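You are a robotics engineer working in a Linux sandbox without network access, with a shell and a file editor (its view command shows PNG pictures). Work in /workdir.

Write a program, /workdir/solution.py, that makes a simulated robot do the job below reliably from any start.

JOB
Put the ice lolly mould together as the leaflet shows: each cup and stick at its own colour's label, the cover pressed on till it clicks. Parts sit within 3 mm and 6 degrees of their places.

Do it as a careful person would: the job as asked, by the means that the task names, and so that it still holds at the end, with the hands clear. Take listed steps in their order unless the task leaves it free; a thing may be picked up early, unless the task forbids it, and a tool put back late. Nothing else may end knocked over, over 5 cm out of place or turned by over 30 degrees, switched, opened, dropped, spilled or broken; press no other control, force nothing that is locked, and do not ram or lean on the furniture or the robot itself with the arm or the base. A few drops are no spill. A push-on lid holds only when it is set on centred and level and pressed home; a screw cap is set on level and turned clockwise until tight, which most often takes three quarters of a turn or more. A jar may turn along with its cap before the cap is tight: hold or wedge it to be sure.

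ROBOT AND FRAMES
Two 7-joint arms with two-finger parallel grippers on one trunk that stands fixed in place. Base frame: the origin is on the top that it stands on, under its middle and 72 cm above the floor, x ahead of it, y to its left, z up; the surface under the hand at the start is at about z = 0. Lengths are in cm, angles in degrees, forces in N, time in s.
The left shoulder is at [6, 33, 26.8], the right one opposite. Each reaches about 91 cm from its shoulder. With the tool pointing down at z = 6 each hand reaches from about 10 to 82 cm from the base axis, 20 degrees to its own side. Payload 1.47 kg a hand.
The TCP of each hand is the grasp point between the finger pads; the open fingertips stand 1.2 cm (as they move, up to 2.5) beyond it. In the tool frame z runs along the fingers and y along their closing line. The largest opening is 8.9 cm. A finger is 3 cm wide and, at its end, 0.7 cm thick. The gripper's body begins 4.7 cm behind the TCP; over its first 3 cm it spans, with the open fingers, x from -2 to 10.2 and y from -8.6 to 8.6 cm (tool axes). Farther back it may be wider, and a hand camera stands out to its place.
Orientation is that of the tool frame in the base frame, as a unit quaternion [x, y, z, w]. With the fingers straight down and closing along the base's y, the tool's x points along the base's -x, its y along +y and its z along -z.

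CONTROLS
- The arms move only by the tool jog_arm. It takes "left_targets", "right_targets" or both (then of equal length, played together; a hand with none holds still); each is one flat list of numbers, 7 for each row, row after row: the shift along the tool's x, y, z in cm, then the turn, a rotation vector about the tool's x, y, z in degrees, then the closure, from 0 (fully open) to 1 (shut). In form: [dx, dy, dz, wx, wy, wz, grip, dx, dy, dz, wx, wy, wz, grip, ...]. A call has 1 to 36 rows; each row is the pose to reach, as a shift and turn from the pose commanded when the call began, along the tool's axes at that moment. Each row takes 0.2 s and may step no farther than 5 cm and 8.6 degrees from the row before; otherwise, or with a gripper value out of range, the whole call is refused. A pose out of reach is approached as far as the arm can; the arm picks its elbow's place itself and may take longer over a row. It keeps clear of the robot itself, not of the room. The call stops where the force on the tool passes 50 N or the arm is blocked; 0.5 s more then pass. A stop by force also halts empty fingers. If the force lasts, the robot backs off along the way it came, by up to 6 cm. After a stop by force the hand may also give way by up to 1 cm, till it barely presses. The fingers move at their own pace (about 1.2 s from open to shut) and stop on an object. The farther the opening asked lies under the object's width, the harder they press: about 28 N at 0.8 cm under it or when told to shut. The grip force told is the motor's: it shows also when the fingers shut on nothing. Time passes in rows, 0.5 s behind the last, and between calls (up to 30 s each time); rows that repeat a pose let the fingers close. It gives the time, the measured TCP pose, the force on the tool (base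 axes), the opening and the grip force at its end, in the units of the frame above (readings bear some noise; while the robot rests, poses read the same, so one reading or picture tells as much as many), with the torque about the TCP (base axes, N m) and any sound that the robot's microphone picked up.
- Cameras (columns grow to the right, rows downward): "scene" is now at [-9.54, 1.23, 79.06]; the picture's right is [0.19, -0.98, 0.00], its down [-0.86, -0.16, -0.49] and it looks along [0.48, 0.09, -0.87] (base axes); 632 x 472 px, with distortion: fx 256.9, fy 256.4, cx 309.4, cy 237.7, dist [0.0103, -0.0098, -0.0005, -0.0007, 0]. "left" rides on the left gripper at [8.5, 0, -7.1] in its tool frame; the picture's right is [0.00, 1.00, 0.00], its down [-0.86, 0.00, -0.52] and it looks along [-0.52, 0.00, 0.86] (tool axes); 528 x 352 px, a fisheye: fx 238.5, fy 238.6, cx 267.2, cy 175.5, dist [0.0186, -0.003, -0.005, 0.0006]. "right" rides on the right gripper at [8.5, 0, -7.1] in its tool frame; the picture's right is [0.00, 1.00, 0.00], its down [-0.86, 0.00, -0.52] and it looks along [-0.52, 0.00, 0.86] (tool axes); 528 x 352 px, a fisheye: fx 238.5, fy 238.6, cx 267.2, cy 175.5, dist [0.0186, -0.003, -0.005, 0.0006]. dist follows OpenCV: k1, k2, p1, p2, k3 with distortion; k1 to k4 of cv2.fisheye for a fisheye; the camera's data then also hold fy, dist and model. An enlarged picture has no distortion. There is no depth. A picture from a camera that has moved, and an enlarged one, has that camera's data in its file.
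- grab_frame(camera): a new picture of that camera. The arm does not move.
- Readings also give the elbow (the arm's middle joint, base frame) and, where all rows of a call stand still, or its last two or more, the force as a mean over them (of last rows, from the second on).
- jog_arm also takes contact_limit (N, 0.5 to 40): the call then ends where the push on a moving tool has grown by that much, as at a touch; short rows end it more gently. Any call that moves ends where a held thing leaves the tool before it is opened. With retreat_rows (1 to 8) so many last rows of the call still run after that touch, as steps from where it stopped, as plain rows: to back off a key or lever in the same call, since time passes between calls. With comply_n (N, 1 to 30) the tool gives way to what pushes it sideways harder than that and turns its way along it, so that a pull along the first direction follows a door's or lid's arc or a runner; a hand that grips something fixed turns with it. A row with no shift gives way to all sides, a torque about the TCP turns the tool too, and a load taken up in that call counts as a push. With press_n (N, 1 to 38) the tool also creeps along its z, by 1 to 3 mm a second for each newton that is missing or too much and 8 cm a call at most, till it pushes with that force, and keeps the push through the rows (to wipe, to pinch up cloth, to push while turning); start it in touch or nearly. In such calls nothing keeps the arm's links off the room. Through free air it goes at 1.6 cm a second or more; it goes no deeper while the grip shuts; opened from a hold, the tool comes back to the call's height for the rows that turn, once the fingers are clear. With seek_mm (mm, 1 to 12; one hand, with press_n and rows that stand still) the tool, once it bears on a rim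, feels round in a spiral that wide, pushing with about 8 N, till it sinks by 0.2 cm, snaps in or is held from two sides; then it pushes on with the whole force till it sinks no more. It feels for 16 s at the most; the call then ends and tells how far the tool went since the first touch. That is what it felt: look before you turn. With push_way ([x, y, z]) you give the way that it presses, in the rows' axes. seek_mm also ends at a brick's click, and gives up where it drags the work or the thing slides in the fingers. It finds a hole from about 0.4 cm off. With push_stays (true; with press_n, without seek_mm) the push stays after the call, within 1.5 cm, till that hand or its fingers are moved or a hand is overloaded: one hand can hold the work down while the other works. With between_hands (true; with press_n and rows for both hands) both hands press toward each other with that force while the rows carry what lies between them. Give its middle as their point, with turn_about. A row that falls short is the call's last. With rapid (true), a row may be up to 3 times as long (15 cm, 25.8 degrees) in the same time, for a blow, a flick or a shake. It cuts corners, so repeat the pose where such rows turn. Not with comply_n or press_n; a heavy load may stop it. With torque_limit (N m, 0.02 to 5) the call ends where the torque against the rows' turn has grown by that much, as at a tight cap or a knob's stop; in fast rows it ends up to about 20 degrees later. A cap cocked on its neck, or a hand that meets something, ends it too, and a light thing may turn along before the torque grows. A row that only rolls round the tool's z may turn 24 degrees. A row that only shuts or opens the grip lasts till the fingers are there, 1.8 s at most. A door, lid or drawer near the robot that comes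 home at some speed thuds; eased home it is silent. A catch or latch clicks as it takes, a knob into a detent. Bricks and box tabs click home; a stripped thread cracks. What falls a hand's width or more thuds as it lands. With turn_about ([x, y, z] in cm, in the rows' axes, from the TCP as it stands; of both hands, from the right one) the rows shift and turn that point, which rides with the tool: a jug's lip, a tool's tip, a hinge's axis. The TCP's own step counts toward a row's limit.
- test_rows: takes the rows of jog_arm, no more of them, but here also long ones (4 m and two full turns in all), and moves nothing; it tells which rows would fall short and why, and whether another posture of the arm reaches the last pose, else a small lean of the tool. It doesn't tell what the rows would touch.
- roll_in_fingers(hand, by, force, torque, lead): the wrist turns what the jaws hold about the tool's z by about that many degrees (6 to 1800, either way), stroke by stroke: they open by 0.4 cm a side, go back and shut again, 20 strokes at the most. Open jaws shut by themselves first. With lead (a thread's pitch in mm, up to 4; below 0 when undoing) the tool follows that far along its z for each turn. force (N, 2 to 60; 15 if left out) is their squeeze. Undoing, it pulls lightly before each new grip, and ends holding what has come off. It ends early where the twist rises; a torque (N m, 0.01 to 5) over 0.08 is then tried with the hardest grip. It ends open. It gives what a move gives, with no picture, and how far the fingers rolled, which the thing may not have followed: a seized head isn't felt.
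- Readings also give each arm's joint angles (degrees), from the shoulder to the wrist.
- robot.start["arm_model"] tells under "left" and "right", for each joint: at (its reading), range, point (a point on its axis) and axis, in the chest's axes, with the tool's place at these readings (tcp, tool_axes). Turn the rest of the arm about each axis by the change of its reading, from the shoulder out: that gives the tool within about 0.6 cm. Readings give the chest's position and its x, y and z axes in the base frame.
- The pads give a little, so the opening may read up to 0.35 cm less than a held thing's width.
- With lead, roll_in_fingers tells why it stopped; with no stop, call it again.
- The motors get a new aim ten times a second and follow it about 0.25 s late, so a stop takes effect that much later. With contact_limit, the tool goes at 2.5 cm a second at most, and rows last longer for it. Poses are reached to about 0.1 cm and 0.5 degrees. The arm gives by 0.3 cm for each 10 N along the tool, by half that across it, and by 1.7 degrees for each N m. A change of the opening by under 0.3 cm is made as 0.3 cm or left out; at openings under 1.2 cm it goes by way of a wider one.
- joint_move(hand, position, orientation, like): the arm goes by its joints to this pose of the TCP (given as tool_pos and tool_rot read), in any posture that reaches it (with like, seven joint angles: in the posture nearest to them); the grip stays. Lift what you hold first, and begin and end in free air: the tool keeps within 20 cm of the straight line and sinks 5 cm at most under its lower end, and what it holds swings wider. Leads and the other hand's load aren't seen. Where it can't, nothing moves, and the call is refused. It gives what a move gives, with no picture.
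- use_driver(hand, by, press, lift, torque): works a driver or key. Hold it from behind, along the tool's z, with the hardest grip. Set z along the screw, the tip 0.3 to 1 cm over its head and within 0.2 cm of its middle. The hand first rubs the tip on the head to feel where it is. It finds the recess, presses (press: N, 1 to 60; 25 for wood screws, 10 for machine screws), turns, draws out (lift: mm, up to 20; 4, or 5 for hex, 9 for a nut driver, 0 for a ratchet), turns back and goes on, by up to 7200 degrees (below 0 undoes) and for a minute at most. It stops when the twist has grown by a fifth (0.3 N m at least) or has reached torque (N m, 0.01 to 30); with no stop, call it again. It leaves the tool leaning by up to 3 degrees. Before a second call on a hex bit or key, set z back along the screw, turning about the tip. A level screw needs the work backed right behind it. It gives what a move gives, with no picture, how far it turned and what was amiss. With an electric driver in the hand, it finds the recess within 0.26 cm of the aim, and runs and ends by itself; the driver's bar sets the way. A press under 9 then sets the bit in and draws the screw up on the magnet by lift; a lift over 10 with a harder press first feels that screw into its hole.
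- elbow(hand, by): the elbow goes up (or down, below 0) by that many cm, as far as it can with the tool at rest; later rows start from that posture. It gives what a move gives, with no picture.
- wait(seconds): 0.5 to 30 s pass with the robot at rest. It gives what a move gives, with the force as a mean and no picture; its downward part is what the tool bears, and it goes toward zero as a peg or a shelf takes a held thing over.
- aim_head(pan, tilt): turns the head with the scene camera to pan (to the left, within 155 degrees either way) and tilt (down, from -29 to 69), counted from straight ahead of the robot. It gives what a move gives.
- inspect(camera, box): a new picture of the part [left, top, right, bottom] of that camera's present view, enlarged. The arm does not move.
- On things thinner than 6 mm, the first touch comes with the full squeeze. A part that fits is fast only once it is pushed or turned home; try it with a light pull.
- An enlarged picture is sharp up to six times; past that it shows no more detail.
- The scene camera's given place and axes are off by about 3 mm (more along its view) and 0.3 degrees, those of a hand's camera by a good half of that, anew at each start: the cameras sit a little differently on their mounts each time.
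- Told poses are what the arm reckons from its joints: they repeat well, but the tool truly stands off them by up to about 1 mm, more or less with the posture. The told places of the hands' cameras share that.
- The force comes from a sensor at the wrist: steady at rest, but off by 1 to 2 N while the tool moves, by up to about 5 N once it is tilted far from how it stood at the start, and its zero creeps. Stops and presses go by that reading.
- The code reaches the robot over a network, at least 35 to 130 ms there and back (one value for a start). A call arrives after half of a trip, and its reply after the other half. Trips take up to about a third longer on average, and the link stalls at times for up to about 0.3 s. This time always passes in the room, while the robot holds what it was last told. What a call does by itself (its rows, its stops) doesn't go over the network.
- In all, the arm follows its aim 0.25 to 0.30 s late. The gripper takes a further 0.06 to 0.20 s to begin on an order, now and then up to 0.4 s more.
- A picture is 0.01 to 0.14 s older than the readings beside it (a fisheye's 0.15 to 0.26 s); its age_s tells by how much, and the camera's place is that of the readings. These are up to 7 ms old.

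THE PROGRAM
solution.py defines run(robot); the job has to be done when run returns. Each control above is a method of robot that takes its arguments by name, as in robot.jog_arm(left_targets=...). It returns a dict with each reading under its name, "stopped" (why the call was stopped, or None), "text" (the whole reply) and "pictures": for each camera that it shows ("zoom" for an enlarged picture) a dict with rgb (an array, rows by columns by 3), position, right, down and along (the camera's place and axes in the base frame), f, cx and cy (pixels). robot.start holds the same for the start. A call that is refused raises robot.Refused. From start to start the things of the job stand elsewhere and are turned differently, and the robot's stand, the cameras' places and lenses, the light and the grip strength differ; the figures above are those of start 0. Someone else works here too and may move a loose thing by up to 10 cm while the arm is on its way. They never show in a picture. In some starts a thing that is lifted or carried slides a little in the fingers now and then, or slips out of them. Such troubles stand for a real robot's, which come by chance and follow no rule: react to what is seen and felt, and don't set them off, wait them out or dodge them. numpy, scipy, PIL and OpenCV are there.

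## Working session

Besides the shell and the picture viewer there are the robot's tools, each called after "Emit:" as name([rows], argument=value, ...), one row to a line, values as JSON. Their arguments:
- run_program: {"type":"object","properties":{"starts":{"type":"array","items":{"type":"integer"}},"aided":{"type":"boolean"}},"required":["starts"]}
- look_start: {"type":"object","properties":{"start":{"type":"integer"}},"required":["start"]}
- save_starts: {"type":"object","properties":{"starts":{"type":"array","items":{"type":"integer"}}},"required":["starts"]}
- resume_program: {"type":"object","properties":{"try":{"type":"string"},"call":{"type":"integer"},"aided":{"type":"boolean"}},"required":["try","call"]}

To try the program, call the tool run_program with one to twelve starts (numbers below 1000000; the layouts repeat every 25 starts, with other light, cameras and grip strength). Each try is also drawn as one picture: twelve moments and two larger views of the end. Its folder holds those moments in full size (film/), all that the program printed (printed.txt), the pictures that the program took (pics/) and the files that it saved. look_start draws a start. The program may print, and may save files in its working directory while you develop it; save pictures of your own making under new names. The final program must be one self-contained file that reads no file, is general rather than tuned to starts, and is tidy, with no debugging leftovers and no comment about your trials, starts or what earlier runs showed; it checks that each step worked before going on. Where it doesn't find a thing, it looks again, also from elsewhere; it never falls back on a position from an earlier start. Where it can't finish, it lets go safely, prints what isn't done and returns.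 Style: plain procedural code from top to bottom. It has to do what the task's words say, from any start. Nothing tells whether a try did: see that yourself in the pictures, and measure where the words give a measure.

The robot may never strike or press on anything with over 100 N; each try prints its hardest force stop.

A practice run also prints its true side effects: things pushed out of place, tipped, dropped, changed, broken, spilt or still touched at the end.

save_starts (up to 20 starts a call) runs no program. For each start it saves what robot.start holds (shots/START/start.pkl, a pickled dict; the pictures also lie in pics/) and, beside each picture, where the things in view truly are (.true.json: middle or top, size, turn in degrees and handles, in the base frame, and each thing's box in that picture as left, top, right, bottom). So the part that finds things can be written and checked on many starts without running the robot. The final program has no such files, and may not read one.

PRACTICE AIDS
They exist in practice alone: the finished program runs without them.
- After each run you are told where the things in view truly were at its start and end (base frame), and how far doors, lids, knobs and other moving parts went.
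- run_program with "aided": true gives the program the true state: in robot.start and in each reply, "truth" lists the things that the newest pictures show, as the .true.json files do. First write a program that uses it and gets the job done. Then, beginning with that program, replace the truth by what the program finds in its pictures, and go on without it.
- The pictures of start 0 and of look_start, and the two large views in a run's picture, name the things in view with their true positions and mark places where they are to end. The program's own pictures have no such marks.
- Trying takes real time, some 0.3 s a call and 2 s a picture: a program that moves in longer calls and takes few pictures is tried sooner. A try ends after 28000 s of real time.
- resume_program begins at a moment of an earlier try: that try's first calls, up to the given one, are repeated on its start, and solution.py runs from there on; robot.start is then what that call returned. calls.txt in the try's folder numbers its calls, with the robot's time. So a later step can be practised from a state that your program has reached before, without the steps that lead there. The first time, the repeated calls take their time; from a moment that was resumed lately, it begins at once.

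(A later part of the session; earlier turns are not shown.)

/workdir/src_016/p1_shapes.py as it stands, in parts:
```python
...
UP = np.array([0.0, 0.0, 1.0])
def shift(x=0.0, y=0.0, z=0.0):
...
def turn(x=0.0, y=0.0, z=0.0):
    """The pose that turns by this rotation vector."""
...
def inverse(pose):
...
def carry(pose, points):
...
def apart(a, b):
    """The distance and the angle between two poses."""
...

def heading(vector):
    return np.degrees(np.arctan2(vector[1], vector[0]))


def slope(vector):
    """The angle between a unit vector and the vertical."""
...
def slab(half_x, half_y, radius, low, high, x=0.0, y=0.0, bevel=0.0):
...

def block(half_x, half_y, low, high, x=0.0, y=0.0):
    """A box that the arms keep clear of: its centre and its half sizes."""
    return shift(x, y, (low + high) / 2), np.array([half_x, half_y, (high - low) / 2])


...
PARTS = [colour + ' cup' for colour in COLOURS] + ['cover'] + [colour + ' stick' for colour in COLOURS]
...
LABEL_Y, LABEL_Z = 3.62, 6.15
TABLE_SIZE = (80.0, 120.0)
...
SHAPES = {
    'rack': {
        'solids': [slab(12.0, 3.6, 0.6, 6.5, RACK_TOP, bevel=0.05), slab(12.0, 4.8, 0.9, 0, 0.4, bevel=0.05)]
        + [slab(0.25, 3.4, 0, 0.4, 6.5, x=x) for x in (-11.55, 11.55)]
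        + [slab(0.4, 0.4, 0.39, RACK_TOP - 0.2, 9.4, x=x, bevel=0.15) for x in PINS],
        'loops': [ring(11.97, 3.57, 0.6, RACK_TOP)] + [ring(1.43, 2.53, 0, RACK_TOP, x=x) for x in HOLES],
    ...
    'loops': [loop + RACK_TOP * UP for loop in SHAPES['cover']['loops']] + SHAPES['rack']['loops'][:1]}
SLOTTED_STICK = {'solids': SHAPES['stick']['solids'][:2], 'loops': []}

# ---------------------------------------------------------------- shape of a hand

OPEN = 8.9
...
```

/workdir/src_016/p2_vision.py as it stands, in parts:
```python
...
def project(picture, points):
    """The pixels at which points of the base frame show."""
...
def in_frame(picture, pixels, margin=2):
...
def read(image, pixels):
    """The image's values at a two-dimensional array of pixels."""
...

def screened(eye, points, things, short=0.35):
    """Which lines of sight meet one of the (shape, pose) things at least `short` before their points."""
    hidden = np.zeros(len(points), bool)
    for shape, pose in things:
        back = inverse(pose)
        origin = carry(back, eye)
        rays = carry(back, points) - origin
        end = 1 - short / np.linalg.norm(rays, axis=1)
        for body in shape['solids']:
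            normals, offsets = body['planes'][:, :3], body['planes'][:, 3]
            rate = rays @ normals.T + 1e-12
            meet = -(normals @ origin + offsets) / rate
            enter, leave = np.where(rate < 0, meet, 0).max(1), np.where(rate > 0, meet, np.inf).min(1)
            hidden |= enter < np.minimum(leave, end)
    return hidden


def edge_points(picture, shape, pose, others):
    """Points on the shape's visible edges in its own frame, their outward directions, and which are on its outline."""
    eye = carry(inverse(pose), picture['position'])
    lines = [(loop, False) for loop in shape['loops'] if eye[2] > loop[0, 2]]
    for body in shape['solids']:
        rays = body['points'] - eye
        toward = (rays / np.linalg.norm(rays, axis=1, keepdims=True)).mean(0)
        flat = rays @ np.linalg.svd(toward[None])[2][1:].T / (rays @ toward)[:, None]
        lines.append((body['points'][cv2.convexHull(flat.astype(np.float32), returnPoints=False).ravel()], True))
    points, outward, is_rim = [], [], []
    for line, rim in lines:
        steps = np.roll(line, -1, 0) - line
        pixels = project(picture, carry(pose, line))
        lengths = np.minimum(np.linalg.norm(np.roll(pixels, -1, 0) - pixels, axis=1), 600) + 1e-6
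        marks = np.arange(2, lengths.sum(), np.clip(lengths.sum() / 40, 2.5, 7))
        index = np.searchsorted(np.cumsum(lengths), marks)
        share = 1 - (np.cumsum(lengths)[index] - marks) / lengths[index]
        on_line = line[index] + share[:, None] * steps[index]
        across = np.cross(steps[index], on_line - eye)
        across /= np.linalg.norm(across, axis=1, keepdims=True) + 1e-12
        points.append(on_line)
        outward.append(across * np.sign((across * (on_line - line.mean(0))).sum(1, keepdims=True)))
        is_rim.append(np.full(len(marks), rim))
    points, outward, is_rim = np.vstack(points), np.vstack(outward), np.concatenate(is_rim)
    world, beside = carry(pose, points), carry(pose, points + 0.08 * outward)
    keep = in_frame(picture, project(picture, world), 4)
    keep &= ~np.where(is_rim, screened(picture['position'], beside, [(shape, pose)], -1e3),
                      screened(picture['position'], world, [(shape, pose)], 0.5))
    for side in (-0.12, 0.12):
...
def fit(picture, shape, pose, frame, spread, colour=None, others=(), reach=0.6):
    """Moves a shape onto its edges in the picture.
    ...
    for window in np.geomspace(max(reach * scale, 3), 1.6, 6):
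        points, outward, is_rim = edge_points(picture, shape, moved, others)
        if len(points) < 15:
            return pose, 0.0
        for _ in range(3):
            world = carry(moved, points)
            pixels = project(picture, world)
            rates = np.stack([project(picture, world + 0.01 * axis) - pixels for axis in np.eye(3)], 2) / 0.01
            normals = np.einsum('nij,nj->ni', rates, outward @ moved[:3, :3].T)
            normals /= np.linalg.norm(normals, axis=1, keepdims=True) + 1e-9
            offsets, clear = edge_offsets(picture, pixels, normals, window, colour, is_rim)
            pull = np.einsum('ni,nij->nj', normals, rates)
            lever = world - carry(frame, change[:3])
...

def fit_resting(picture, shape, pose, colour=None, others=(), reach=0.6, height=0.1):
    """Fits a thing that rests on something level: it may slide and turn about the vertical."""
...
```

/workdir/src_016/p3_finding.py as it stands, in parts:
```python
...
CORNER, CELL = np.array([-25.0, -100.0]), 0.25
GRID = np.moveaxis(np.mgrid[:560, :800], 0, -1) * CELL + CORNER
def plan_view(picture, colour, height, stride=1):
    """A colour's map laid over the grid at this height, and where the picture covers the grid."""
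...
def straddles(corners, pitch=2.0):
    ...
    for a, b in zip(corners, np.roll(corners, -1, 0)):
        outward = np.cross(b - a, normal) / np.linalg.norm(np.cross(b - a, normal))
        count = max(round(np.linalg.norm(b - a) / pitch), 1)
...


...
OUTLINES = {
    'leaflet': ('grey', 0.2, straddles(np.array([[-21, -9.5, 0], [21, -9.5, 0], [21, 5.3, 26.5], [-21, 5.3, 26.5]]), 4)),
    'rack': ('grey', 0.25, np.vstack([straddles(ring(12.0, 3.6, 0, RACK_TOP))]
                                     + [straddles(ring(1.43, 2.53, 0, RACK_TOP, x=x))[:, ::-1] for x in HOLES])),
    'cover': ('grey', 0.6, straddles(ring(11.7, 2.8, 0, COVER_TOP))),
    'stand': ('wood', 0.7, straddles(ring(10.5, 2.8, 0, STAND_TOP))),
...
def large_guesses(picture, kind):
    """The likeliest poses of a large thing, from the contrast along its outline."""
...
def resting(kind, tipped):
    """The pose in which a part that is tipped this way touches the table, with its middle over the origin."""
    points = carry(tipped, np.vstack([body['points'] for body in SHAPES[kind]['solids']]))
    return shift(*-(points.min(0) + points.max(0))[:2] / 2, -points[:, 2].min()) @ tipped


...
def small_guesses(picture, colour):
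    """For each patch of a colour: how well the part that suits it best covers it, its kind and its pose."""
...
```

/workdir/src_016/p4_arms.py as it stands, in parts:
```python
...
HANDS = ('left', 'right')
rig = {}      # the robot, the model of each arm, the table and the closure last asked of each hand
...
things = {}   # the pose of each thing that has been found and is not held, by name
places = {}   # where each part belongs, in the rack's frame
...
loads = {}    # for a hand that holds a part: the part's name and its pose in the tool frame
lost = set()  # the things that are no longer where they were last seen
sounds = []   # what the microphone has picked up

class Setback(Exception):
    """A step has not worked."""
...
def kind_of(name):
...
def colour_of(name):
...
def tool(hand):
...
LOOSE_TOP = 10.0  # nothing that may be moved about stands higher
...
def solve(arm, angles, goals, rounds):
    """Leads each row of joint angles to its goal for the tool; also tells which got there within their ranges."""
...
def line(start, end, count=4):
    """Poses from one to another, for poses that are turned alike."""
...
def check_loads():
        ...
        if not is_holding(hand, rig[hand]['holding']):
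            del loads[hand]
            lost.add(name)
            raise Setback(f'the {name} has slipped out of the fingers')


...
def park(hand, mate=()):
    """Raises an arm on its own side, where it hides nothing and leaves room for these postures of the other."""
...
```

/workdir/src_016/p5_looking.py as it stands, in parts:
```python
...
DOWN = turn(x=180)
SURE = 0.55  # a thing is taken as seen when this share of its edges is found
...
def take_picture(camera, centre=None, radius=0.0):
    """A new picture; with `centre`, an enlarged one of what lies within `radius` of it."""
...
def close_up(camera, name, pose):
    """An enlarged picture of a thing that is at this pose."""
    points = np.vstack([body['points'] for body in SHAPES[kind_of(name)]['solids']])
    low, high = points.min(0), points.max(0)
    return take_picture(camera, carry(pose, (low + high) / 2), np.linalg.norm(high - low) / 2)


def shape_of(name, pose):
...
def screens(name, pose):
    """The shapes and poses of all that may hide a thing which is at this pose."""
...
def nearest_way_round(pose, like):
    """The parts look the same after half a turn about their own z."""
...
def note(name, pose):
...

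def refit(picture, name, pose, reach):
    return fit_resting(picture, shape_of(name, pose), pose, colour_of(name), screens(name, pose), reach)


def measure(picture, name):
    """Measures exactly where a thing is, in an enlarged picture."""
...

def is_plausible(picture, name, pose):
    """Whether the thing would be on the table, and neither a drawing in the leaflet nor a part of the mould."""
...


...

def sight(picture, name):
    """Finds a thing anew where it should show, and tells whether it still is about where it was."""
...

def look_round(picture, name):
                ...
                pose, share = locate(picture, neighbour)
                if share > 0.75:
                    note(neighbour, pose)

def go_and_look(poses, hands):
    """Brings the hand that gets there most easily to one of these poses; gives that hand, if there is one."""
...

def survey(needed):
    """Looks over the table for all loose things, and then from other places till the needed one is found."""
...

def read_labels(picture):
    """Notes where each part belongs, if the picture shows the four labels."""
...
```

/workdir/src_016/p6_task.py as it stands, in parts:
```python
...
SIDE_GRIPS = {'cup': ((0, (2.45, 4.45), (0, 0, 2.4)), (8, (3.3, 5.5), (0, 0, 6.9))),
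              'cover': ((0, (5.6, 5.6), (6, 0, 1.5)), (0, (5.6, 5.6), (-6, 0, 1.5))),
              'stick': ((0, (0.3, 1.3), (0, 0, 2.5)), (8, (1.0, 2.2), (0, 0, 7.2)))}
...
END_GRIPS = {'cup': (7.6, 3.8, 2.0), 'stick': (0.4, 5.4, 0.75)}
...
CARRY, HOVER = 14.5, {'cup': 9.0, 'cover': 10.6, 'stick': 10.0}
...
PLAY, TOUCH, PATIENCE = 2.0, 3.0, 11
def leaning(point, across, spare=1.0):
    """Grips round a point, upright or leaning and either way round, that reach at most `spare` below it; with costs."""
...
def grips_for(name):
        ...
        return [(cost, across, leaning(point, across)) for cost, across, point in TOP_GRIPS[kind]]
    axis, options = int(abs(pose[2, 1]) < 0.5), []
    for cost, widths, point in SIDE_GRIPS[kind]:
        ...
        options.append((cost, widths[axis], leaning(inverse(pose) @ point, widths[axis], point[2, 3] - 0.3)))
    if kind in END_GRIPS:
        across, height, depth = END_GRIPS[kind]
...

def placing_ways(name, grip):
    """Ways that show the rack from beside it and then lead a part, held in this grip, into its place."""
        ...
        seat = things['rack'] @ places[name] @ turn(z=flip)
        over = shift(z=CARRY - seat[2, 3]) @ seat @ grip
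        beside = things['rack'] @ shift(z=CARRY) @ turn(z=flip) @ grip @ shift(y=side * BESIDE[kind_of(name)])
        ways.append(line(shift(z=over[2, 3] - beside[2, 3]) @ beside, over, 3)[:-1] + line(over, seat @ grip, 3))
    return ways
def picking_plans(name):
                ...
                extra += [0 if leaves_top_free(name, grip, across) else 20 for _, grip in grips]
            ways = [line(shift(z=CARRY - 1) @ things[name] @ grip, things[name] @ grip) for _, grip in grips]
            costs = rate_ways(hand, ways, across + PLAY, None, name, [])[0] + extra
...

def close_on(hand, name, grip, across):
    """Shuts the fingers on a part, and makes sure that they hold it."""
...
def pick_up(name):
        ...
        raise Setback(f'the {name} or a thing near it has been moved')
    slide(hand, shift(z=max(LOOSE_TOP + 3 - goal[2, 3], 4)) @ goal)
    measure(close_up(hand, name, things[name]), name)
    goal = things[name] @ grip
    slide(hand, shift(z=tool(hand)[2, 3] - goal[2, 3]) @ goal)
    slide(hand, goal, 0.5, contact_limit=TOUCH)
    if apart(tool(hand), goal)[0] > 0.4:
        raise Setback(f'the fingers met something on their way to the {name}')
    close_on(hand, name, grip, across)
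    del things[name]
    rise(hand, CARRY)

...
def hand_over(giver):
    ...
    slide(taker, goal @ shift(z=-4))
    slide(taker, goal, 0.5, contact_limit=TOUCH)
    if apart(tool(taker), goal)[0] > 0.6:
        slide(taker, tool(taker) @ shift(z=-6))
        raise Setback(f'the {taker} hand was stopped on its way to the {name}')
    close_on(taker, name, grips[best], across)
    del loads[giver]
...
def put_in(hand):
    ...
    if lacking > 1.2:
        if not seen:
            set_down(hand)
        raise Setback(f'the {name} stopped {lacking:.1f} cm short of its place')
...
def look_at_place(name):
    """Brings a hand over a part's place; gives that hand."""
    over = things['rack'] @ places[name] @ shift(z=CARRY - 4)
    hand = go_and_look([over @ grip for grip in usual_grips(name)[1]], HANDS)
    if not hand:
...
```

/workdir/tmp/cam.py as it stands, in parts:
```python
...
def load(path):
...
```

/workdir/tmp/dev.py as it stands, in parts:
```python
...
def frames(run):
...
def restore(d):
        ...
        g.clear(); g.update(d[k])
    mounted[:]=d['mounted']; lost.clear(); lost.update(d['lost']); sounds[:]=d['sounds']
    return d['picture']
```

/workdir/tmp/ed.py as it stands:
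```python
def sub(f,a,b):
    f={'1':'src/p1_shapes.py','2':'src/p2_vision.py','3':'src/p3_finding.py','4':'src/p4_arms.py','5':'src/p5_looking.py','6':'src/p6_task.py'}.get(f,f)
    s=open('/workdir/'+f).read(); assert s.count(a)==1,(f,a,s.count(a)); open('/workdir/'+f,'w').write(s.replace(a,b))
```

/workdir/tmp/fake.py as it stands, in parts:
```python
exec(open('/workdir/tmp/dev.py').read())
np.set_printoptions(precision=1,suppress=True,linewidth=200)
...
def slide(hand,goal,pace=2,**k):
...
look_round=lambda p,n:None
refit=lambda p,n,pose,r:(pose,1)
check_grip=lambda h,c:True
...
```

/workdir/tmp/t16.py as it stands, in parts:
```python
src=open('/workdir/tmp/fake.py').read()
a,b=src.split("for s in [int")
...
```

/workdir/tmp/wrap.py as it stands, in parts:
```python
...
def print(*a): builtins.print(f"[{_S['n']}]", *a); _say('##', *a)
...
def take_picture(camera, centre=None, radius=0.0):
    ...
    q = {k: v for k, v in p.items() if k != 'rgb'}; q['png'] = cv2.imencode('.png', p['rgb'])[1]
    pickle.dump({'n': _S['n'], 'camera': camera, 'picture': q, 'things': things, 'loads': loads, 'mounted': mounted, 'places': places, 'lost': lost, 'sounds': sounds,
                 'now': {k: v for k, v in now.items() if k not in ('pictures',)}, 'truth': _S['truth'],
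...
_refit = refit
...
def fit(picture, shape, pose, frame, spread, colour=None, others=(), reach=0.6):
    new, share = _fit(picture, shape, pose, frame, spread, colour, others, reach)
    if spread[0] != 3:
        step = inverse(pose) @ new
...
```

View /workdir/tmp/a.png

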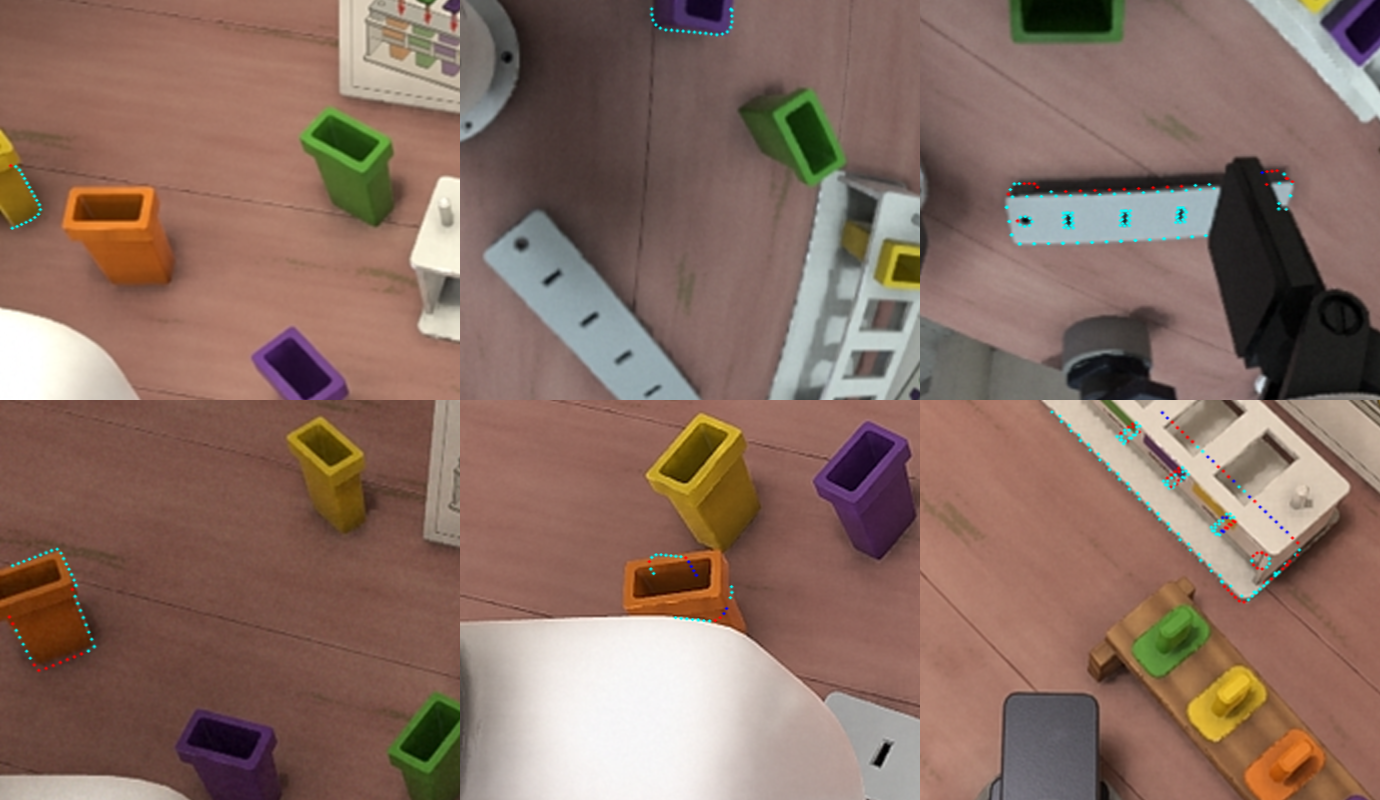

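```bash
cd /workdir && cat > tmp/slips.sh <<'EOF'
for f in $(grep -l "slipped out" runs/$1*/log.txt); do echo "== $f"; grep -B5 "slipped out" $f | grep -v "^ \|^---\|picture" | sed 's/ F \[.*q \[[^]]*\]//; s/yaw [-0-9.]* //' | cut -c1-150; done
EOF
sh tmp/slips.sh 01
```

```text
== runs/012_start5/log.txt
19 t30 jog_arm left (31.04 46.95 8.64 tilt 179.7) w 5.47   
20 t32 jog_arm left (31.00 46.89 23.17 tilt 179.7) w 5.47   
21 t34 joint_move left (34.08 29.60 23.35 tilt 179.9) w 5.47 dq 0  
22 t36 joint_move left (26.46 13.94 23.15 tilt 179.8) w 4.47 dq 1 stopped (left hand): the held thing left the tool; the commanded pose  ['heard: thud
## Trying again: the yellow cup has slipped out of the fingers.
== runs/012_start6/log.txt
18 t30 jog_arm left (47.11 19.89 8.58 tilt 179.6) w 5.47   
19 t33 jog_arm left (47.11 19.92 23.19 tilt 179.6) w 5.47   
20 t35 joint_move right (23.77 -33.02 73.98 tilt 150.1) w 8.88 dq 1  
21 t36 joint_move left (37.83 7.43 23.34 tilt 178.9) w 4.49 dq 2 stopped (left hand): the held thing left the tool; the commanded pose  
## Trying again: the yellow cup has slipped out of the fingers.
--
37 t66 jog_arm left (34.83 3.84 17.30 tilt 165.0) w 5.52   
38 t69 joint_move left (20.08 4.18 17.29 tilt 164.9) w 5.52 dq 0  
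39 t73 jog_arm left (20.12 4.20 7.30 tilt 164.9) w 4.49 guarded stopped in row 21 (left hand): the held thing left the tool; the comma 
## Trying again: the yellow cup has slipped out of the fingers.
== runs/012_start7/log.txt
101 t155 jog_arm left (17.60 13.76 13.12 tilt 179.8) w 7.42   
102 t159 jog_arm left (17.66 13.83 2.91 tilt 179.8) w 7.42 guarded  
103 t161 jog_arm left (17.66 13.83 2.93 tilt 180.0) w 5.61   
104 t162 jog_arm left (17.62 13.86 11.57 tilt 179.8) w 4.55  stopped in row 5 (left hand): the held thing left the tool; the comman 
## Trying again: the cover has slipped out of the fingers.
== runs/015_start3/log.txt
84 t142 jog_arm left (36.67 56.70 8.49 tilt 179.8) w 5.47   
85 t144 jog_arm left (36.68 56.67 23.14 tilt 179.9) w 5.47   
86 t147 joint_move left (43.51 34.23 23.19 tilt 179.8) w 5.47 dq 0  
87 t148 joint_move left (40.09 19.23 23.20 tilt 179.3) w 4.51 dq 12 stopped (left hand): the held thing left the tool; the commanded pose  
## Trying again: the orange cup has slipped out of the fingers.
== runs/015_start5/log.txt
37 t65 jog_arm left (46.88 28.47 13.02 tilt 179.7) w 7.45   
38 t67 jog_arm left (46.92 28.52 8.58 tilt 179.7) w 7.45 guarded  
39 t69 jog_arm left (46.89 28.52 8.55 tilt 179.7) w 5.47   
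40 t71 jog_arm left (46.90 28.55 20.03 tilt 180.0) w 4.45  stopped in row 7 (left hand): the held thing left the tool; the comman 
## Trying again: the purple cup has slipped out of the fingers.
== runs/015_start7/log.txt
19 t32 jog_arm left (42.75 51.67 12.93 tilt 179.6) w 7.49   
20 t34 jog_arm left (42.72 51.63 8.63 tilt 179.6) w 7.49 guarded  
21 t36 jog_arm left (42.72 51.63 8.62 tilt 179.6) w 5.48   
22 t38 jog_arm left (42.71 51.64 23.25 tilt 179.6) w 4.49  stopped in row 8 (left hand): the held thing left the tool; the comman ['heard: thud']
## Trying again: the yellow cup has slipped out of the fingers.
== runs/015_start8/log.txt
184 t301 jog_arm left (36.85 1.37 4.36 tilt 165.9) w 0.38   
185 t303 jog_arm left (36.83 1.37 18.97 tilt 165.9) w 0.38   
186 t307 joint_move left (24.54 -10.56 18.89 tilt 165.9) w 0.0 dq 4 stopped (left hand): the held thing left the tool; the commanded pose  ['heard: th
## Trying again: the green stick has slipped out of the fingers.
== runs/015_start9/log.txt
60 t103 jog_arm left (41.95 16.94 13.04 tilt 179.8) w 7.45   
61 t106 jog_arm left (41.89 17.01 8.54 tilt 179.6) w 7.45 guarded  
62 t107 jog_arm left (41.91 17.01 8.58 tilt 179.8) w 5.47   
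63 t109 jog_arm left (41.92 17.00 16.75 tilt 179.8) w 4.45  stopped in row 5 (left hand): the held thing left the tool; the comman 
## Trying again: the green cup has slipped out of the fingers.
== runs/016_start22/log.txt
17 t26 jog_arm left (40.38 29.66 13.05 tilt 179.9) w 7.49   
18 t29 jog_arm left (40.37 29.66 8.61 tilt 179.9) w 7.49 guarded  
19 t30 jog_arm left (40.37 29.66 8.58 tilt 179.9) w 5.47   
20 t32 jog_arm left (40.36 29.67 16.37 tilt 179.7) w 4.49  stopped in row 5 (left hand): the held thing left the tool; the comman 
## Trying again: the yellow cup has slipped out of the fingers.
```

```bash
cd /workdir && cat > tmp/e1.py <<'EOF'
exec(open('/workdir/tmp/ed.py').read())
s=open('src/p2_vision.py').read()
a=s.index('def screened('); b=s.index('def edge_points(')
s=s[:a]+'''def free_lengths(eye, rays, things):
    """How far each line of sight goes till it meets one of the (shape, pose) things."""
    lengths = np.full(len(rays), np.inf)
    for shape, pose in things:
        origin, turned = carry(inverse(pose), eye), rays @ pose[:3, :3]
        for body in shape['solids']:
            normals, offsets = body['planes'][:, :3], body['planes'][:, 3]
            rate = turned @ normals.T + 1e-12
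            meet = -(normals @ origin + offsets) / rate
            enter, leave = np.where(rate < 0, meet, 0).max(1), np.where(rate > 0, meet, np.inf).min(1)
            lengths = np.minimum(lengths, np.where(enter < leave, enter, np.inf))
    return lengths


def screened(eye, points, things, short=0.35):
    """Which lines of sight meet one of the things at least `short` before their points."""
    return free_lengths(eye, unit(points - eye), things) < np.linalg.norm(points - eye, axis=1) - short


'''+s[b:]
a=s.index('def fit_resting(')
s=s[:a].rstrip()+'\n'
s=s.replace("toward = (rays / np.linalg.norm(rays, axis=1, keepdims=True)).mean(0)","toward = unit(rays).mean(0)")
s=s.replace("""        across = np.cross(steps[index], on_line - eye)
        across /= np.linalg.norm(across, axis=1, keepdims=True) + 1e-12
""","""        across = unit(np.cross(steps[index], on_line - eye))
""")
s=s.replace("""            normals = np.einsum('nij,nj->ni', rates, outward @ moved[:3, :3].T)
            normals /= np.linalg.norm(normals, axis=1, keepdims=True) + 1e-9
""","""            normals = unit(np.einsum('nij,nj->ni', rates, outward @ moved[:3, :3].T))
""")
open('src/p2_vision.py','w').write(s)
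sub('1','''def heading(vector):''','''def unit(vectors):
    return vectors / (np.linalg.norm(vectors, axis=-1, keepdims=True) + 1e-12)


def heading(vector):''')
sub('1','''def block(half_x''','''def corners_of(shape):
    return np.vstack([body['points'] for body in shape['solids']])


def middle_of(shape):
    return (corners_of(shape).min(0) + corners_of(shape).max(0)) / 2


def block(half_x''')
sub('1',"SLOTTED_STICK = {'solids': SHAPES['stick']['solids'][:2], 'loops': []}\n","SLOTTED_STICK = {'solids': SHAPES['stick']['solids'][:2], 'loops': []}\nLABEL = {'solids': [slab(1.8, 0.1, 0, LABEL_Z - 0.6, LABEL_Z + 0.6, y=y) for y in (-LABEL_Y, LABEL_Y)], 'loops': []}\n")
sub('3',"outward = np.cross(b - a, normal) / np.linalg.norm(np.cross(b - a, normal))","outward = unit(np.cross(b - a, normal))")
sub('3',"carry(tipped, np.vstack([body['points'] for body in SHAPES[kind]['solids']]))","carry(tipped, corners_of(SHAPES[kind]))")
open('src/p3_finding.py','a').write('''

# ---------------------------------------------------------------- finding a part that lies askew


def patch_rays(picture, colour, lookalikes, random):
    """Lines of sight into the largest patch of a colour that the lookalikes do not account for, and round it.

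    Gives the rays and their weights, which add up to 1 within the patch and are negative round it.
    """
    def widened(mask, cells):
        return cv2.dilate(mask.astype(np.uint8), np.ones((2 * cells + 1,) * 2)) > 0

    def rays_to(spots):
        return unit(np.column_stack([spots, np.zeros(len(spots))]) - picture['position'])

    values, covered = plan_view(picture, colour, 0.0)
    mask = covered & (values > 0.4)
    accounted = mask.copy()
    accounted[mask] = np.isfinite(free_lengths(picture['position'], rays_to(GRID[mask]), lookalikes))
    covered &= ~widened(accounted, 3)
    mask &= covered
    _, patches = cv2.connectedComponents(widened(mask, 5).astype(np.uint8))
    inside = mask & (patches == np.argmax(np.bincount(patches[mask], minlength=1)))
    around = covered & widened(inside, 7) & ~widened(mask, 1)
    if min(inside.sum(), around.sum()) * CELL ** 2 < 4:
        return None
    spots = np.vstack([random.choice(GRID[inside], 150), random.choice(GRID[around], 250)])
    return rays_to(spots), np.repeat([1 / 150, -around.sum() / inside.sum() / 250], [150, 250])


def cover_scores(kind, places, turns, eye, rays, weights, lengths):
    """How well a part covers a patch, and no more, at each of many poses; the rays are free for these lengths."""
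    origins = np.einsum('ni,nij->jn', eye - places, turns)[..., None].astype(np.float32)
    rates = 1 / (np.moveaxis(turns, 2, 0).astype(np.float32) @ rays.T.astype(np.float32) + 1e-9)
    shown = np.zeros(rates.shape[1:], bool)
    for centre, half in SHAPES[kind]['blocks']:
        ends = [((centre[:3, 3] + side * half).astype(np.float32)[:, None, None] - origins) * rates for side in (-1, 1)]
        shown |= np.minimum(*ends).max(0) < np.minimum(np.maximum(*ends).min(0), lengths.astype(np.float32))
    return shown @ weights


def askew_guesses(kind, views, random):
    """The poses in which a part best covers its patches in several views: each an eye, rays, weights and lengths."""
    aims = [unit(rays[weights > 0].mean(0)) for _, rays, weights, _ in views]
    across = [np.eye(3) - np.outer(aim, aim) for aim in aims]
    centre = np.linalg.solve(sum(across) + 1e-6 * np.eye(3), sum(a @ view[0] for a, view in zip(across, views)))
    middles, turns, middle = centre[None], Rotation.identity(1), middle_of(SHAPES[kind])
    for keep, brood, spread in [(150, 2500, 1.0)] + [(int(150 * s ** 1.2), 12, s) for s in np.geomspace(1, 0.12, 14)]:
        parents, noise = np.repeat(np.arange(len(middles)), brood), random.normal(size=(len(middles) * brood, 6))
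        noise[::brood] = 0
        middles = middles[parents] + 0.6 * spread * noise[:, :3]
        turns = Rotation.from_rotvec(noise[:, 3:] * (3 if brood > keep > 100 else 0.25 * spread)) * turns[parents]
        scores = np.mean([cover_scores(kind, middles - turns.apply(middle), turns.as_matrix(), *view) for view in views], 0)
        if brood == 12:
            best = scores.reshape(-1, brood).argmax(1) + brood * np.arange(len(scores) // brood)
        else:
            best = np.arange(len(scores))
        best = best[np.argsort(-scores[best])[:keep]]
        middles, turns, scores = middles[best], turns[best], scores[best]
    return [(score, shift(*at) @ turn(*way) @ shift(*-middle))
            for score, at, way in zip(scores, middles, turns.as_rotvec(degrees=True))]
''')
sub('4',"sounds = []   #","askew = set()  # the parts that do not rest flat on the table\nsounds = []   #")
sub('4','''            del loads[hand]
            lost.add(name)
''','''            del loads[hand]
            things[name] = shift(*(tool(hand) @ pose)[:2, 3])
            lost.add(name)
''')
sub('5','''    points = np.vstack([body['points'] for body in SHAPES[kind_of(name)]['solids']])
    low, high = points.min(0), points.max(0)
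    return take_picture(camera, carry(pose, (low + high) / 2), np.linalg.norm(high - low) / 2)
''','''    shape = SHAPES[kind_of(name)]
    return take_picture(camera, carry(pose, middle_of(shape)), np.linalg.norm(np.ptp(corners_of(shape), axis=0)) / 2)
''')
sub('5','''def refit(picture, name, pose, reach):
    return fit_resting(picture, shape_of(name, pose), pose, colour_of(name), screens(name, pose), reach)
''','''def refit(picture, name, pose, reach, freely=False):
    """Fits a thing to its edges. Unless it lies askew, it may only slide and turn about the vertical."""
    shape = shape_of(name, pose)
    spread = [0.7, 0.7, 0.7, 8, 8, 8] if freely or name in askew else [3, 3, 0.1, 0.15, 0.15, 20]
    return fit(picture, shape, pose, shift(*carry(pose, middle_of(shape))), spread, colour_of(name),
               screens(name, pose), reach)
''')
s=open('src/p5_looking.py').read()
a=s.index('def is_plausible('); b=s.index('def sight(')
s=s[:a]+'''def lookalikes(name):
    """The shapes and poses of all that may be mistaken for a thing: drawings, labels, and things of its colour."""
    names = ['leaflet'] + ['rack', 'wood stand'] * (name == 'cover')
    names += [part for part in PARTS if colour_of(name) and colour_of(part) == colour_of(name)]
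    found = [(SHAPES[kind_of(part)], things[part]) for part in names if part != name and part in things.keys() - lost]
    if name in places and colour_of(name):
        found.append((LABEL, things['rack'] @ shift(places[name][0, 3])))
    return found


def is_plausible(picture, name, pose):
    """Whether a thing at this pose would be on the table and in good view, with no lookalike in its place."""
    shape, eye = shape_of(name, pose), picture['position']
    corners, middle = carry(pose, corners_of(shape)), carry(pose, middle_of(shape))
    x, y, _ = carry(inverse(rig['table']), middle)
    return (-TABLE_SIZE[0] < x < 0 < y < TABLE_SIZE[1] and in_frame(picture, project(picture, corners)).mean() > 0.7
            and screened(eye, corners, screens(name, pose)).mean() < 0.55
            and not screened(eye, middle[None], lookalikes(name), -1.0)[0])


def locate(picture, name):
    """Seeks a thing all over a picture. Gives its likeliest pose and the share of its edges that show there."""
    if kind_of(name) in OUTLINES:
        starts = [pose for _, pose in large_guesses(picture, kind_of(name))[:4]]
    else:
        starts = []
        for options in small_guesses(picture, colour_of(name)):
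            least = max(0.3, options[0][0] - 0.12)
            starts += [pose for overlap, kind, pose in options if kind == kind_of(name) and overlap > least][:4]
    starts = [pose for pose in starts if is_plausible(picture, name, pose)]
    if name in things:
        starts = [things[name]] * (name not in lost) + [nearest_way_round(pose, things[name]) for pose in starts]
    return max((refit(picture, name, pose, 1.0) for pose in starts), key=lambda result: result[1], default=(None, 0.0))


def patch_view(picture, name):
    """Where a picture shows a part's colour: the eye, rays, weights and free lengths that `askew_guesses` takes."""
    found = colour_of(name) and patch_rays(picture, colour_of(name), lookalikes(name), rig['random'])
    if found:
        eye, (rays, weights) = picture['position'], found
        lengths = free_lengths(eye, rays, screens(name, shift(*spot_of(eye, rays))))
        return eye, rays, weights, np.where(weights > 0, np.inf, np.minimum(lengths, eye[2] / -rays[:, 2]))
    return None


def spot_of(eye, rays, *_):
    return eye - rays.mean(0) * (eye[2] - 4) / rays[:, 2].mean()


def locate_askew(picture, name, views):
    """Seeks a part that may lie anyhow, from its patches in several views, and fits it in the newest picture."""
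    fits = [(score, *refit(picture, name, pose, 0.6, True))
            for score, pose in askew_guesses(kind_of(name), views, rig['random'])[:8] if score > 0.5]
    return max(fits, key=lambda result: 2 * result[0] + result[2], default=(0.0, None, 0.0))[1:]


'''+s[b:]
a=s.index('def survey('); b=s.index('def read_labels(')
s=s[:a]+'''def recognise(name, pictures):
    """Notes where a thing rests, if one of the pictures shows that; gives the share of its edges that were found."""
    if name in lost:
        askew.discard(name)
    pose, share = max((locate(picture, name) for picture in pictures), key=lambda result: result[1])
    if share > SURE:
        note(name, pose)
        lost.discard(name)
    return share


def survey(needed):
    """Looks over the table for all loose things, and then from nearer till the needed one is made out well."""
    for hand in HANDS:
        if hand not in loads:
            park(hand)
    last = things[needed][:3, 3] * [1, 1, 0] if needed in things else np.array([35.0, 0, 0])
    pictures = [take_picture('scene', carry(rig['table'], [-40, y, 3]), 32) for y in (25, 55, 85)]
    shares = {name: recognise(name, pictures) for name in ['rack', 'wood stand', *PARTS]
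              if name not in mounted + [held for held, _ in loads.values()]}
    if shares[needed] > (0.8 + 0.03 * rig['setbacks'] if colour_of(needed) else SURE):
        return
    views = [view for view in (patch_view(picture, needed) for picture in pictures) if view][:1]
    spots = [carry(rig['table'], [x, y, 0]) for x in (-28, -52) for y in (18, 42, 66, 90)]
    spots = sorted([last] + spots, key=lambda spot: np.linalg.norm(spot - last))
    for look in range(12):
        spot = spot_of(*views[-1]) if views and look % 4 < 3 else spots.pop(0) if spots else last
        spot = spot[:2] + rig['random'].uniform(-6, 6, 2) * (look > 0)
        hand = go_and_look([shift(*spot, 26) @ turn(z=yaw) @ DOWN for yaw in range(0, 360, 45)], list(loads) or HANDS)
        if hand:
            picture = take_picture(hand)
            share, view = recognise(needed, [picture]), patch_view(picture, needed)
            views += [view] if view else []
            if view and len(views) > 1:
                pose, askew_share = locate_askew(picture, needed, views[-3:])
                if askew_share > max(share + 0.08, 0.7):
                    things[needed], share = pose, askew_share
                    askew.add(needed)
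                    lost.discard(needed)
            if share > 0.7:
                return
    if needed in lost or needed not in things:
        raise Setback(f'the {needed} is nowhere to be seen')


'''+s[b:]
s=s.replace("""                if share > 0.75:
                    note(neighbour, pose)""","""                if share > 0.75 and apart(pose, things[neighbour])[0] < 14:
                    note(neighbour, pose)""")
open('src/p5_looking.py','w').write(s)

s=open('src/p6_task.py').read()
a=s.index("    axis, options = int("); b=s.index("    if kind in END_GRIPS:")
s=s[:a]+'''    options, lowest = [], carry(pose, corners_of(SHAPES[kind]))[:, 2].min()
    for (cost, widths, point), axis in itertools.product(SIDE_GRIPS[kind], (0, 1)):
        closing, point = pose[:3, axis], shift(*carry(pose, point))
        if abs(closing[2]) < 0.75 and widths[axis] < OPEN:
            point = point @ turn(z=heading(closing) + 90) @ turn(x=slope(closing) - 90)
            grips = leaning(inverse(pose) @ point, widths[axis], point[2, 3] - lowest - 0.3)
            options.append((cost + 10 * abs(closing[2]), widths[axis], grips))
'''+s[b:]
s=s.replace("((0, (5.6, 5.6), (6, 0, 1.5)), (0, (5.6, 5.6), (-6, 0, 1.5)))","((0, (23.4, 5.6), (6, 0, 1.5)), (0, (23.4, 5.6), (-6, 0, 1.5)))")
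open('src/p6_task.py','w').write(s)
sub('6','''def placing_ways(name, grip):''','''def over(goal, height):
    """The pose from which the fingers, without going sideways, come down by this height to a goal."""
    way = UP - goal[:3, 1] * goal[2, 1]
    return shift(*way * height / max(way[2], 0.5)) @ goal


def placing_ways(name, grip):''')
sub('6','''        over = shift(z=CARRY - seat[2, 3]) @ seat @ grip
''','''        above = shift(z=CARRY - seat[2, 3]) @ seat @ grip
''')
sub('6',"line(shift(z=over[2, 3] - beside[2, 3]) @ beside, over, 3)[:-1] + line(over, seat @ grip, 3)","line(shift(z=above[2, 3] - beside[2, 3]) @ beside, above, 3)[:-1] + line(above, seat @ grip, 3)")
sub('6',"line(shift(z=CARRY - 1) @ things[name] @ grip, things[name] @ grip)","line(over(things[name] @ grip, CARRY - 1), things[name] @ grip)")
sub('6','''    slide(hand, shift(z=max(LOOSE_TOP + 3 - goal[2, 3], 4)) @ goal)
    measure(close_up(hand, name, things[name]), name)
    goal = things[name] @ grip
    slide(hand, shift(z=tool(hand)[2, 3] - goal[2, 3]) @ goal)
    slide(hand, goal, 0.5, contact_limit=TOUCH)
    if apart(tool(hand), goal)[0] > 0.4:
        raise Setback(f'the fingers met something on their way to the {name}')
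    close_on(hand, name, grip, across)
    del things[name]
''','''    slide(hand, over(goal, max(LOOSE_TOP + 3 - goal[2, 3], 4.5)))
    feel_way(hand, over(goal, 4.5), name)
    measure(close_up(hand, name, things[name]), name)
    slide(hand, over(things[name] @ grip, 4.5))
    feel_way(hand, things[name] @ grip, name)
    close_on(hand, name, grip, across)
    del things[name]
    askew.discard(name)
''')
sub('6','''def close_on(hand''','''def feel_way(hand, goal, name):
    """Moves the fingers slowly toward a part, and gives up if they touch something too soon."""
    if apart(rig[hand]['aim'], goal)[0] > 0.1:
        slide(hand, goal, 0.5, contact_limit=TOUCH)
    if apart(tool(hand), goal)[0] > 0.5:
        slide(hand, tool(hand) @ shift(z=-4))
        raise Setback(f'the fingers met something on their way to the {name}')


def close_on(hand''')
sub('6','''    slide(taker, goal, 0.5, contact_limit=TOUCH)
    if apart(tool(taker), goal)[0] > 0.6:
        slide(taker, tool(taker) @ shift(z=-6))
        raise Setback(f'the {taker} hand was stopped on its way to the {name}')
''','''    feel_way(taker, goal, name)
''')
sub('6',"        if not seen:\n","        if not seen or rig['setbacks'] % 3 == 2:\n")
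sub('6','''    over = things['rack'] @ places[name] @ shift(z=CARRY - 4)
    hand = go_and_look([over @ grip''','''    above = things['rack'] @ places[name] @ shift(z=CARRY - 4)
    hand = go_and_look([above @ grip''')
sub('tmp/wrap.py',"def refit(picture, name, pose, reach):\n    new, share = _refit(picture, name, pose, reach)","def refit(picture, name, pose, reach, freely=False):\n    new, share = _refit(picture, name, pose, reach, freely)")
sub('tmp/wrap.py',"if spread[0] != 3:","if spread[0] not in (3, 0.7):")
sub('tmp/wrap.py',"'lost': lost,","'lost': lost, 'askew': askew,")
sub('tmp/dev.py',"sounds[:]=d['sounds']","sounds[:]=d['sounds']; askew.clear(); askew.update(d.get('askew',()))")
sub('tmp/fake.py',"refit=lambda p,n,pose,r:","refit=lambda p,n,pose,r,f=0:")
EOF
python tmp/e1.py && cat > tmp/smoke.py <<'EOF'
exec(open('/workdir/tmp/dev.py').read())
# vision smoke test on recorded scene zooms: every thing's best sighting against the truth
for run in sys.argv[1:]:
    F=frames(run); p=restore(F[0]); T=F[3]['truth'] | F[0]['truth']|F[1]['truth']|F[2]['truth']; out=[]
    st=pickle.load(open(f'/workdir/runs/{run}/start.pkl','rb')); lf=things.pop('leaflet'); things['leaflet']=locate(dict(st['pictures']['scene']),'leaflet')[0]
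    if things['leaflet'] is None or apart(lf,things['leaflet'])[0]>1: out.append('LEAFLET!')
    for n in ['rack','wood stand',*PARTS]:
        sh=recognise(n,[d['picture'] for d in F[:3]])
        out.append(f"{n[0]+kind_of(n)[:2]}:{sh:.2f}"+(f"/{apart(things[n]@shift(z=4),T[n]@shift(z=4))[0]:.1f}" if n in things and n in T else '' if n in things else '!'))
    print(run,' '.join(out),flush=True)
EOF
export OMP_NUM_THREADS=1; (python tmp/smoke.py 015_start{2,3,5,6,7,8,9,10,11,12,13,14} > tmp/s1.txt 2>&1 &); python tmp/smoke.py 016_start{0,1,4,15,16,17,18,19,20,21,22,23}; sleep 5; cat tmp/s1.txt
```

```text
016_start0 rra:0.98/0.7 wst:0.80 ycu:1.00/0.8 pcu:0.92/0.7 gcu:1.00/0.8 ocu:1.00/0.7 cco:0.88/0.5 yst:0.98/0.8 pst:1.00/0.8 gst:0.91/0.7 ost:1.00/0.9
016_start1 rra:0.89/0.4 wst:0.73 ycu:0.99/0.4 pcu:0.95/0.3 gcu:1.00/0.4 ocu:1.00/0.3 cco:0.87/0.3 yst:1.00/0.2 pst:0.88/0.4 gst:1.00/0.4 ost:0.94/0.3
016_start4 rra:0.96/0.3 wst:0.71 ycu:0.98/0.2 pcu:1.00/0.1 gcu:1.00/0.2 ocu:0.97/0.2 cco:0.85/0.2 yst:1.00/0.3 pst:1.00/0.3 gst:0.98/0.2 ost:1.00/0.3
016_start15 rra:0.91/0.6 wst:0.59 ycu:0.95/0.6 pcu:1.00/0.5 gcu:1.00/0.5 ocu:1.00/0.6 cco:0.83/0.5 yst:0.98/0.4 pst:1.00/0.4 gst:0.98/0.5 ost:0.96/0.4
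016_start16 rra:0.92/0.4 wst:0.81 ycu:0.94/0.3 pcu:1.00/0.2 gcu:0.96/0.3 ocu:1.00/0.1 cco:0.85/0.3 yst:0.98/0.4 pst:0.92/0.5 gst:1.00/0.4 ost:1.00/0.4
016_start17 rra:0.95/0.5 wst:0.80 ycu:0.94/0.5 pcu:0.98/0.4 gcu:1.00/0.4 ocu:1.00/0.4 cco:0.86/0.4 yst:1.00/0.7 pst:0.87/0.9 gst:0.96/0.6 ost:0.98/0.9
016_start18 rra:0.95/0.5 wst:0.72 ycu:1.00/0.6 pcu:0.00! gcu:0.99/0.5 ocu:0.00! cco:0.92/0.5 yst:1.00/0.3 pst:0.96/0.5 gst:1.00/0.5 ost:1.00/0.4
016_start19 rra:0.90/0.9 wst:0.91 ycu:0.96/1.2 pcu:0.92/0.9 gcu:0.99/1.1 ocu:1.00/1.1 cco:0.90/0.8 yst:1.00/1.0 pst:0.93/1.0 gst:0.96/0.9 ost:0.93/0.9
016_start20 rra:0.92/0.4 wst:0.70 ycu:1.00/0.4 pcu:0.96/0.4 gcu:1.00/0.4 ocu:1.00/0.4 cco:0.88/0.4 yst:1.00/0.4 pst:0.90/0.5 gst:1.00/0.5 ost:0.98/0.3
016_start21 rra:0.93/0.4 wst:0.85 ycu:1.00/0.5 pcu:1.00/0.4 gcu:0.99/0.5 ocu:0.00! cco:0.91/0.4 yst:0.98/0.5 pst:0.92/0.7 gst:1.00/0.4 ost:0.40!
016_start22 rra:0.91/0.6 wst:0.81 ycu:1.00/0.7 pcu:0.96/0.7 gcu:1.00/0.7 ocu:0.99/0.6 cco:0.79/0.6 yst:0.98/0.6 pst:1.00/0.5 gst:1.00/0.5 ost:0.33!
016_start23 rra:0.91/0.2 wst:0.79 ycu:0.99/0.3 pcu:0.99/0.3 gcu:1.00/0.2 ocu:0.76/0.3 cco:0.88/0.2 yst:1.00/0.1 pst:0.87/0.3 gst:0.98/0.3 ost:0.00!
015_start2 rra:0.95/0.5 wst:0.73 ycu:1.00/0.9 pcu:1.00/0.5 gcu:0.99/0.6 ocu:0.99/0.4 cco:0.90/0.3 yst:1.00/0.6 pst:1.00/0.5 gst:0.99/0.4 ost:1.00/0.6
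015_start3 rra:0.95/1.2 wst:0.70 ycu:0.99/1.3 pcu:1.00/1.1 gcu:0.99/1.1 ocu:1.00/1.2 cco:0.87/1.0 yst:1.00/0.9 pst:1.00/0.9 gst:0.98/1.1 ost:0.93/0.9
015_start5 rra:0.88/0.5 wst:0.71 ycu:0.92/0.4 pcu:0.99/0.6 gcu:1.00/0.6 ocu:0.00! cco:0.86/0.5 yst:0.98/0.6 pst:0.91/0.8 gst:1.00/0.7 ost:0.98/0.5
015_start6 rra:0.92/0.5 wst:0.58 ycu:0.97/0.8 pcu:1.00/0.6 gcu:1.00/0.7 ocu:1.00/0.8 cco:0.87/0.5 yst:1.00/0.4 pst:1.00/0.4 gst:1.00/0.4 ost:0.97/0.4
015_start7 rra:0.94/0.2 wst:0.81 ycu:1.00/0.1 pcu:1.00/0.1 gcu:0.94/0.1 ocu:1.00/0.1 cco:0.89/0.2 yst:1.00/0.4 pst:0.95/0.5 gst:0.91/0.3 ost:0.98/0.4
015_start8 rra:0.90/0.2 wst:0.76 ycu:1.00/0.5 pcu:1.00/0.4 gcu:0.97/0.4 ocu:0.78/0.4 cco:0.75/0.3 yst:0.96/0.2 pst:1.00/0.2 gst:0.90/0.2 ost:1.00/0.3
015_start9 rra:0.95/0.4 wst:0.91 ycu:1.00/0.4 pcu:1.00/0.3 gcu:1.00/0.3 ocu:0.94/0.3 cco:0.88/0.4 yst:1.00/0.5 pst:0.48! gst:1.00/0.4 ost:0.98/0.6
015_start10 rra:0.97/0.5 wst:0.71 ycu:1.00/0.7 pcu:0.94/0.4 gcu:0.94/0.7 ocu:0.92/0.5 cco:0.81/0.3 yst:1.00/0.9 pst:0.98/0.9 gst:0.98/0.7 ost:1.00/1.0
015_start11 rra:0.94/0.2 wst:0.80 ycu:0.99/0.3 pcu:1.00/0.1 gcu:0.95/0.1 ocu:1.00/0.1 cco:0.90/0.1 yst:1.00/0.1 pst:0.77/0.2 gst:0.98/0.3 ost:0.98/0.1
015_start12 rra:0.90/0.1 wst:0.69 ycu:1.00/0.2 pcu:1.00/0.2 gcu:1.00/0.2 ocu:1.00/0.2 cco:0.91/0.1 yst:1.00/0.2 pst:1.00/0.0 gst:0.96/0.1 ost:0.98/0.2
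015_start13 rra:0.93/0.5 wst:0.69 ycu:0.92/0.5 pcu:0.94/0.5 gcu:1.00/0.5 ocu:0.96/0.5 cco:0.90/0.5 yst:1.00/0.4 pst:0.73/0.5 gst:0.98/0.6 ost:0.98/0.3
015_start14 rra:0.93/0.5 wst:0.42! ycu:0.93/0.4 pcu:0.87/0.3 gcu:1.00/0.4 ocu:0.94/0.4 cco:0.88/0.4 yst:1.00/0.5 pst:0.96/0.5 gst:1.00/0.5 ost:0.95/0.5
```

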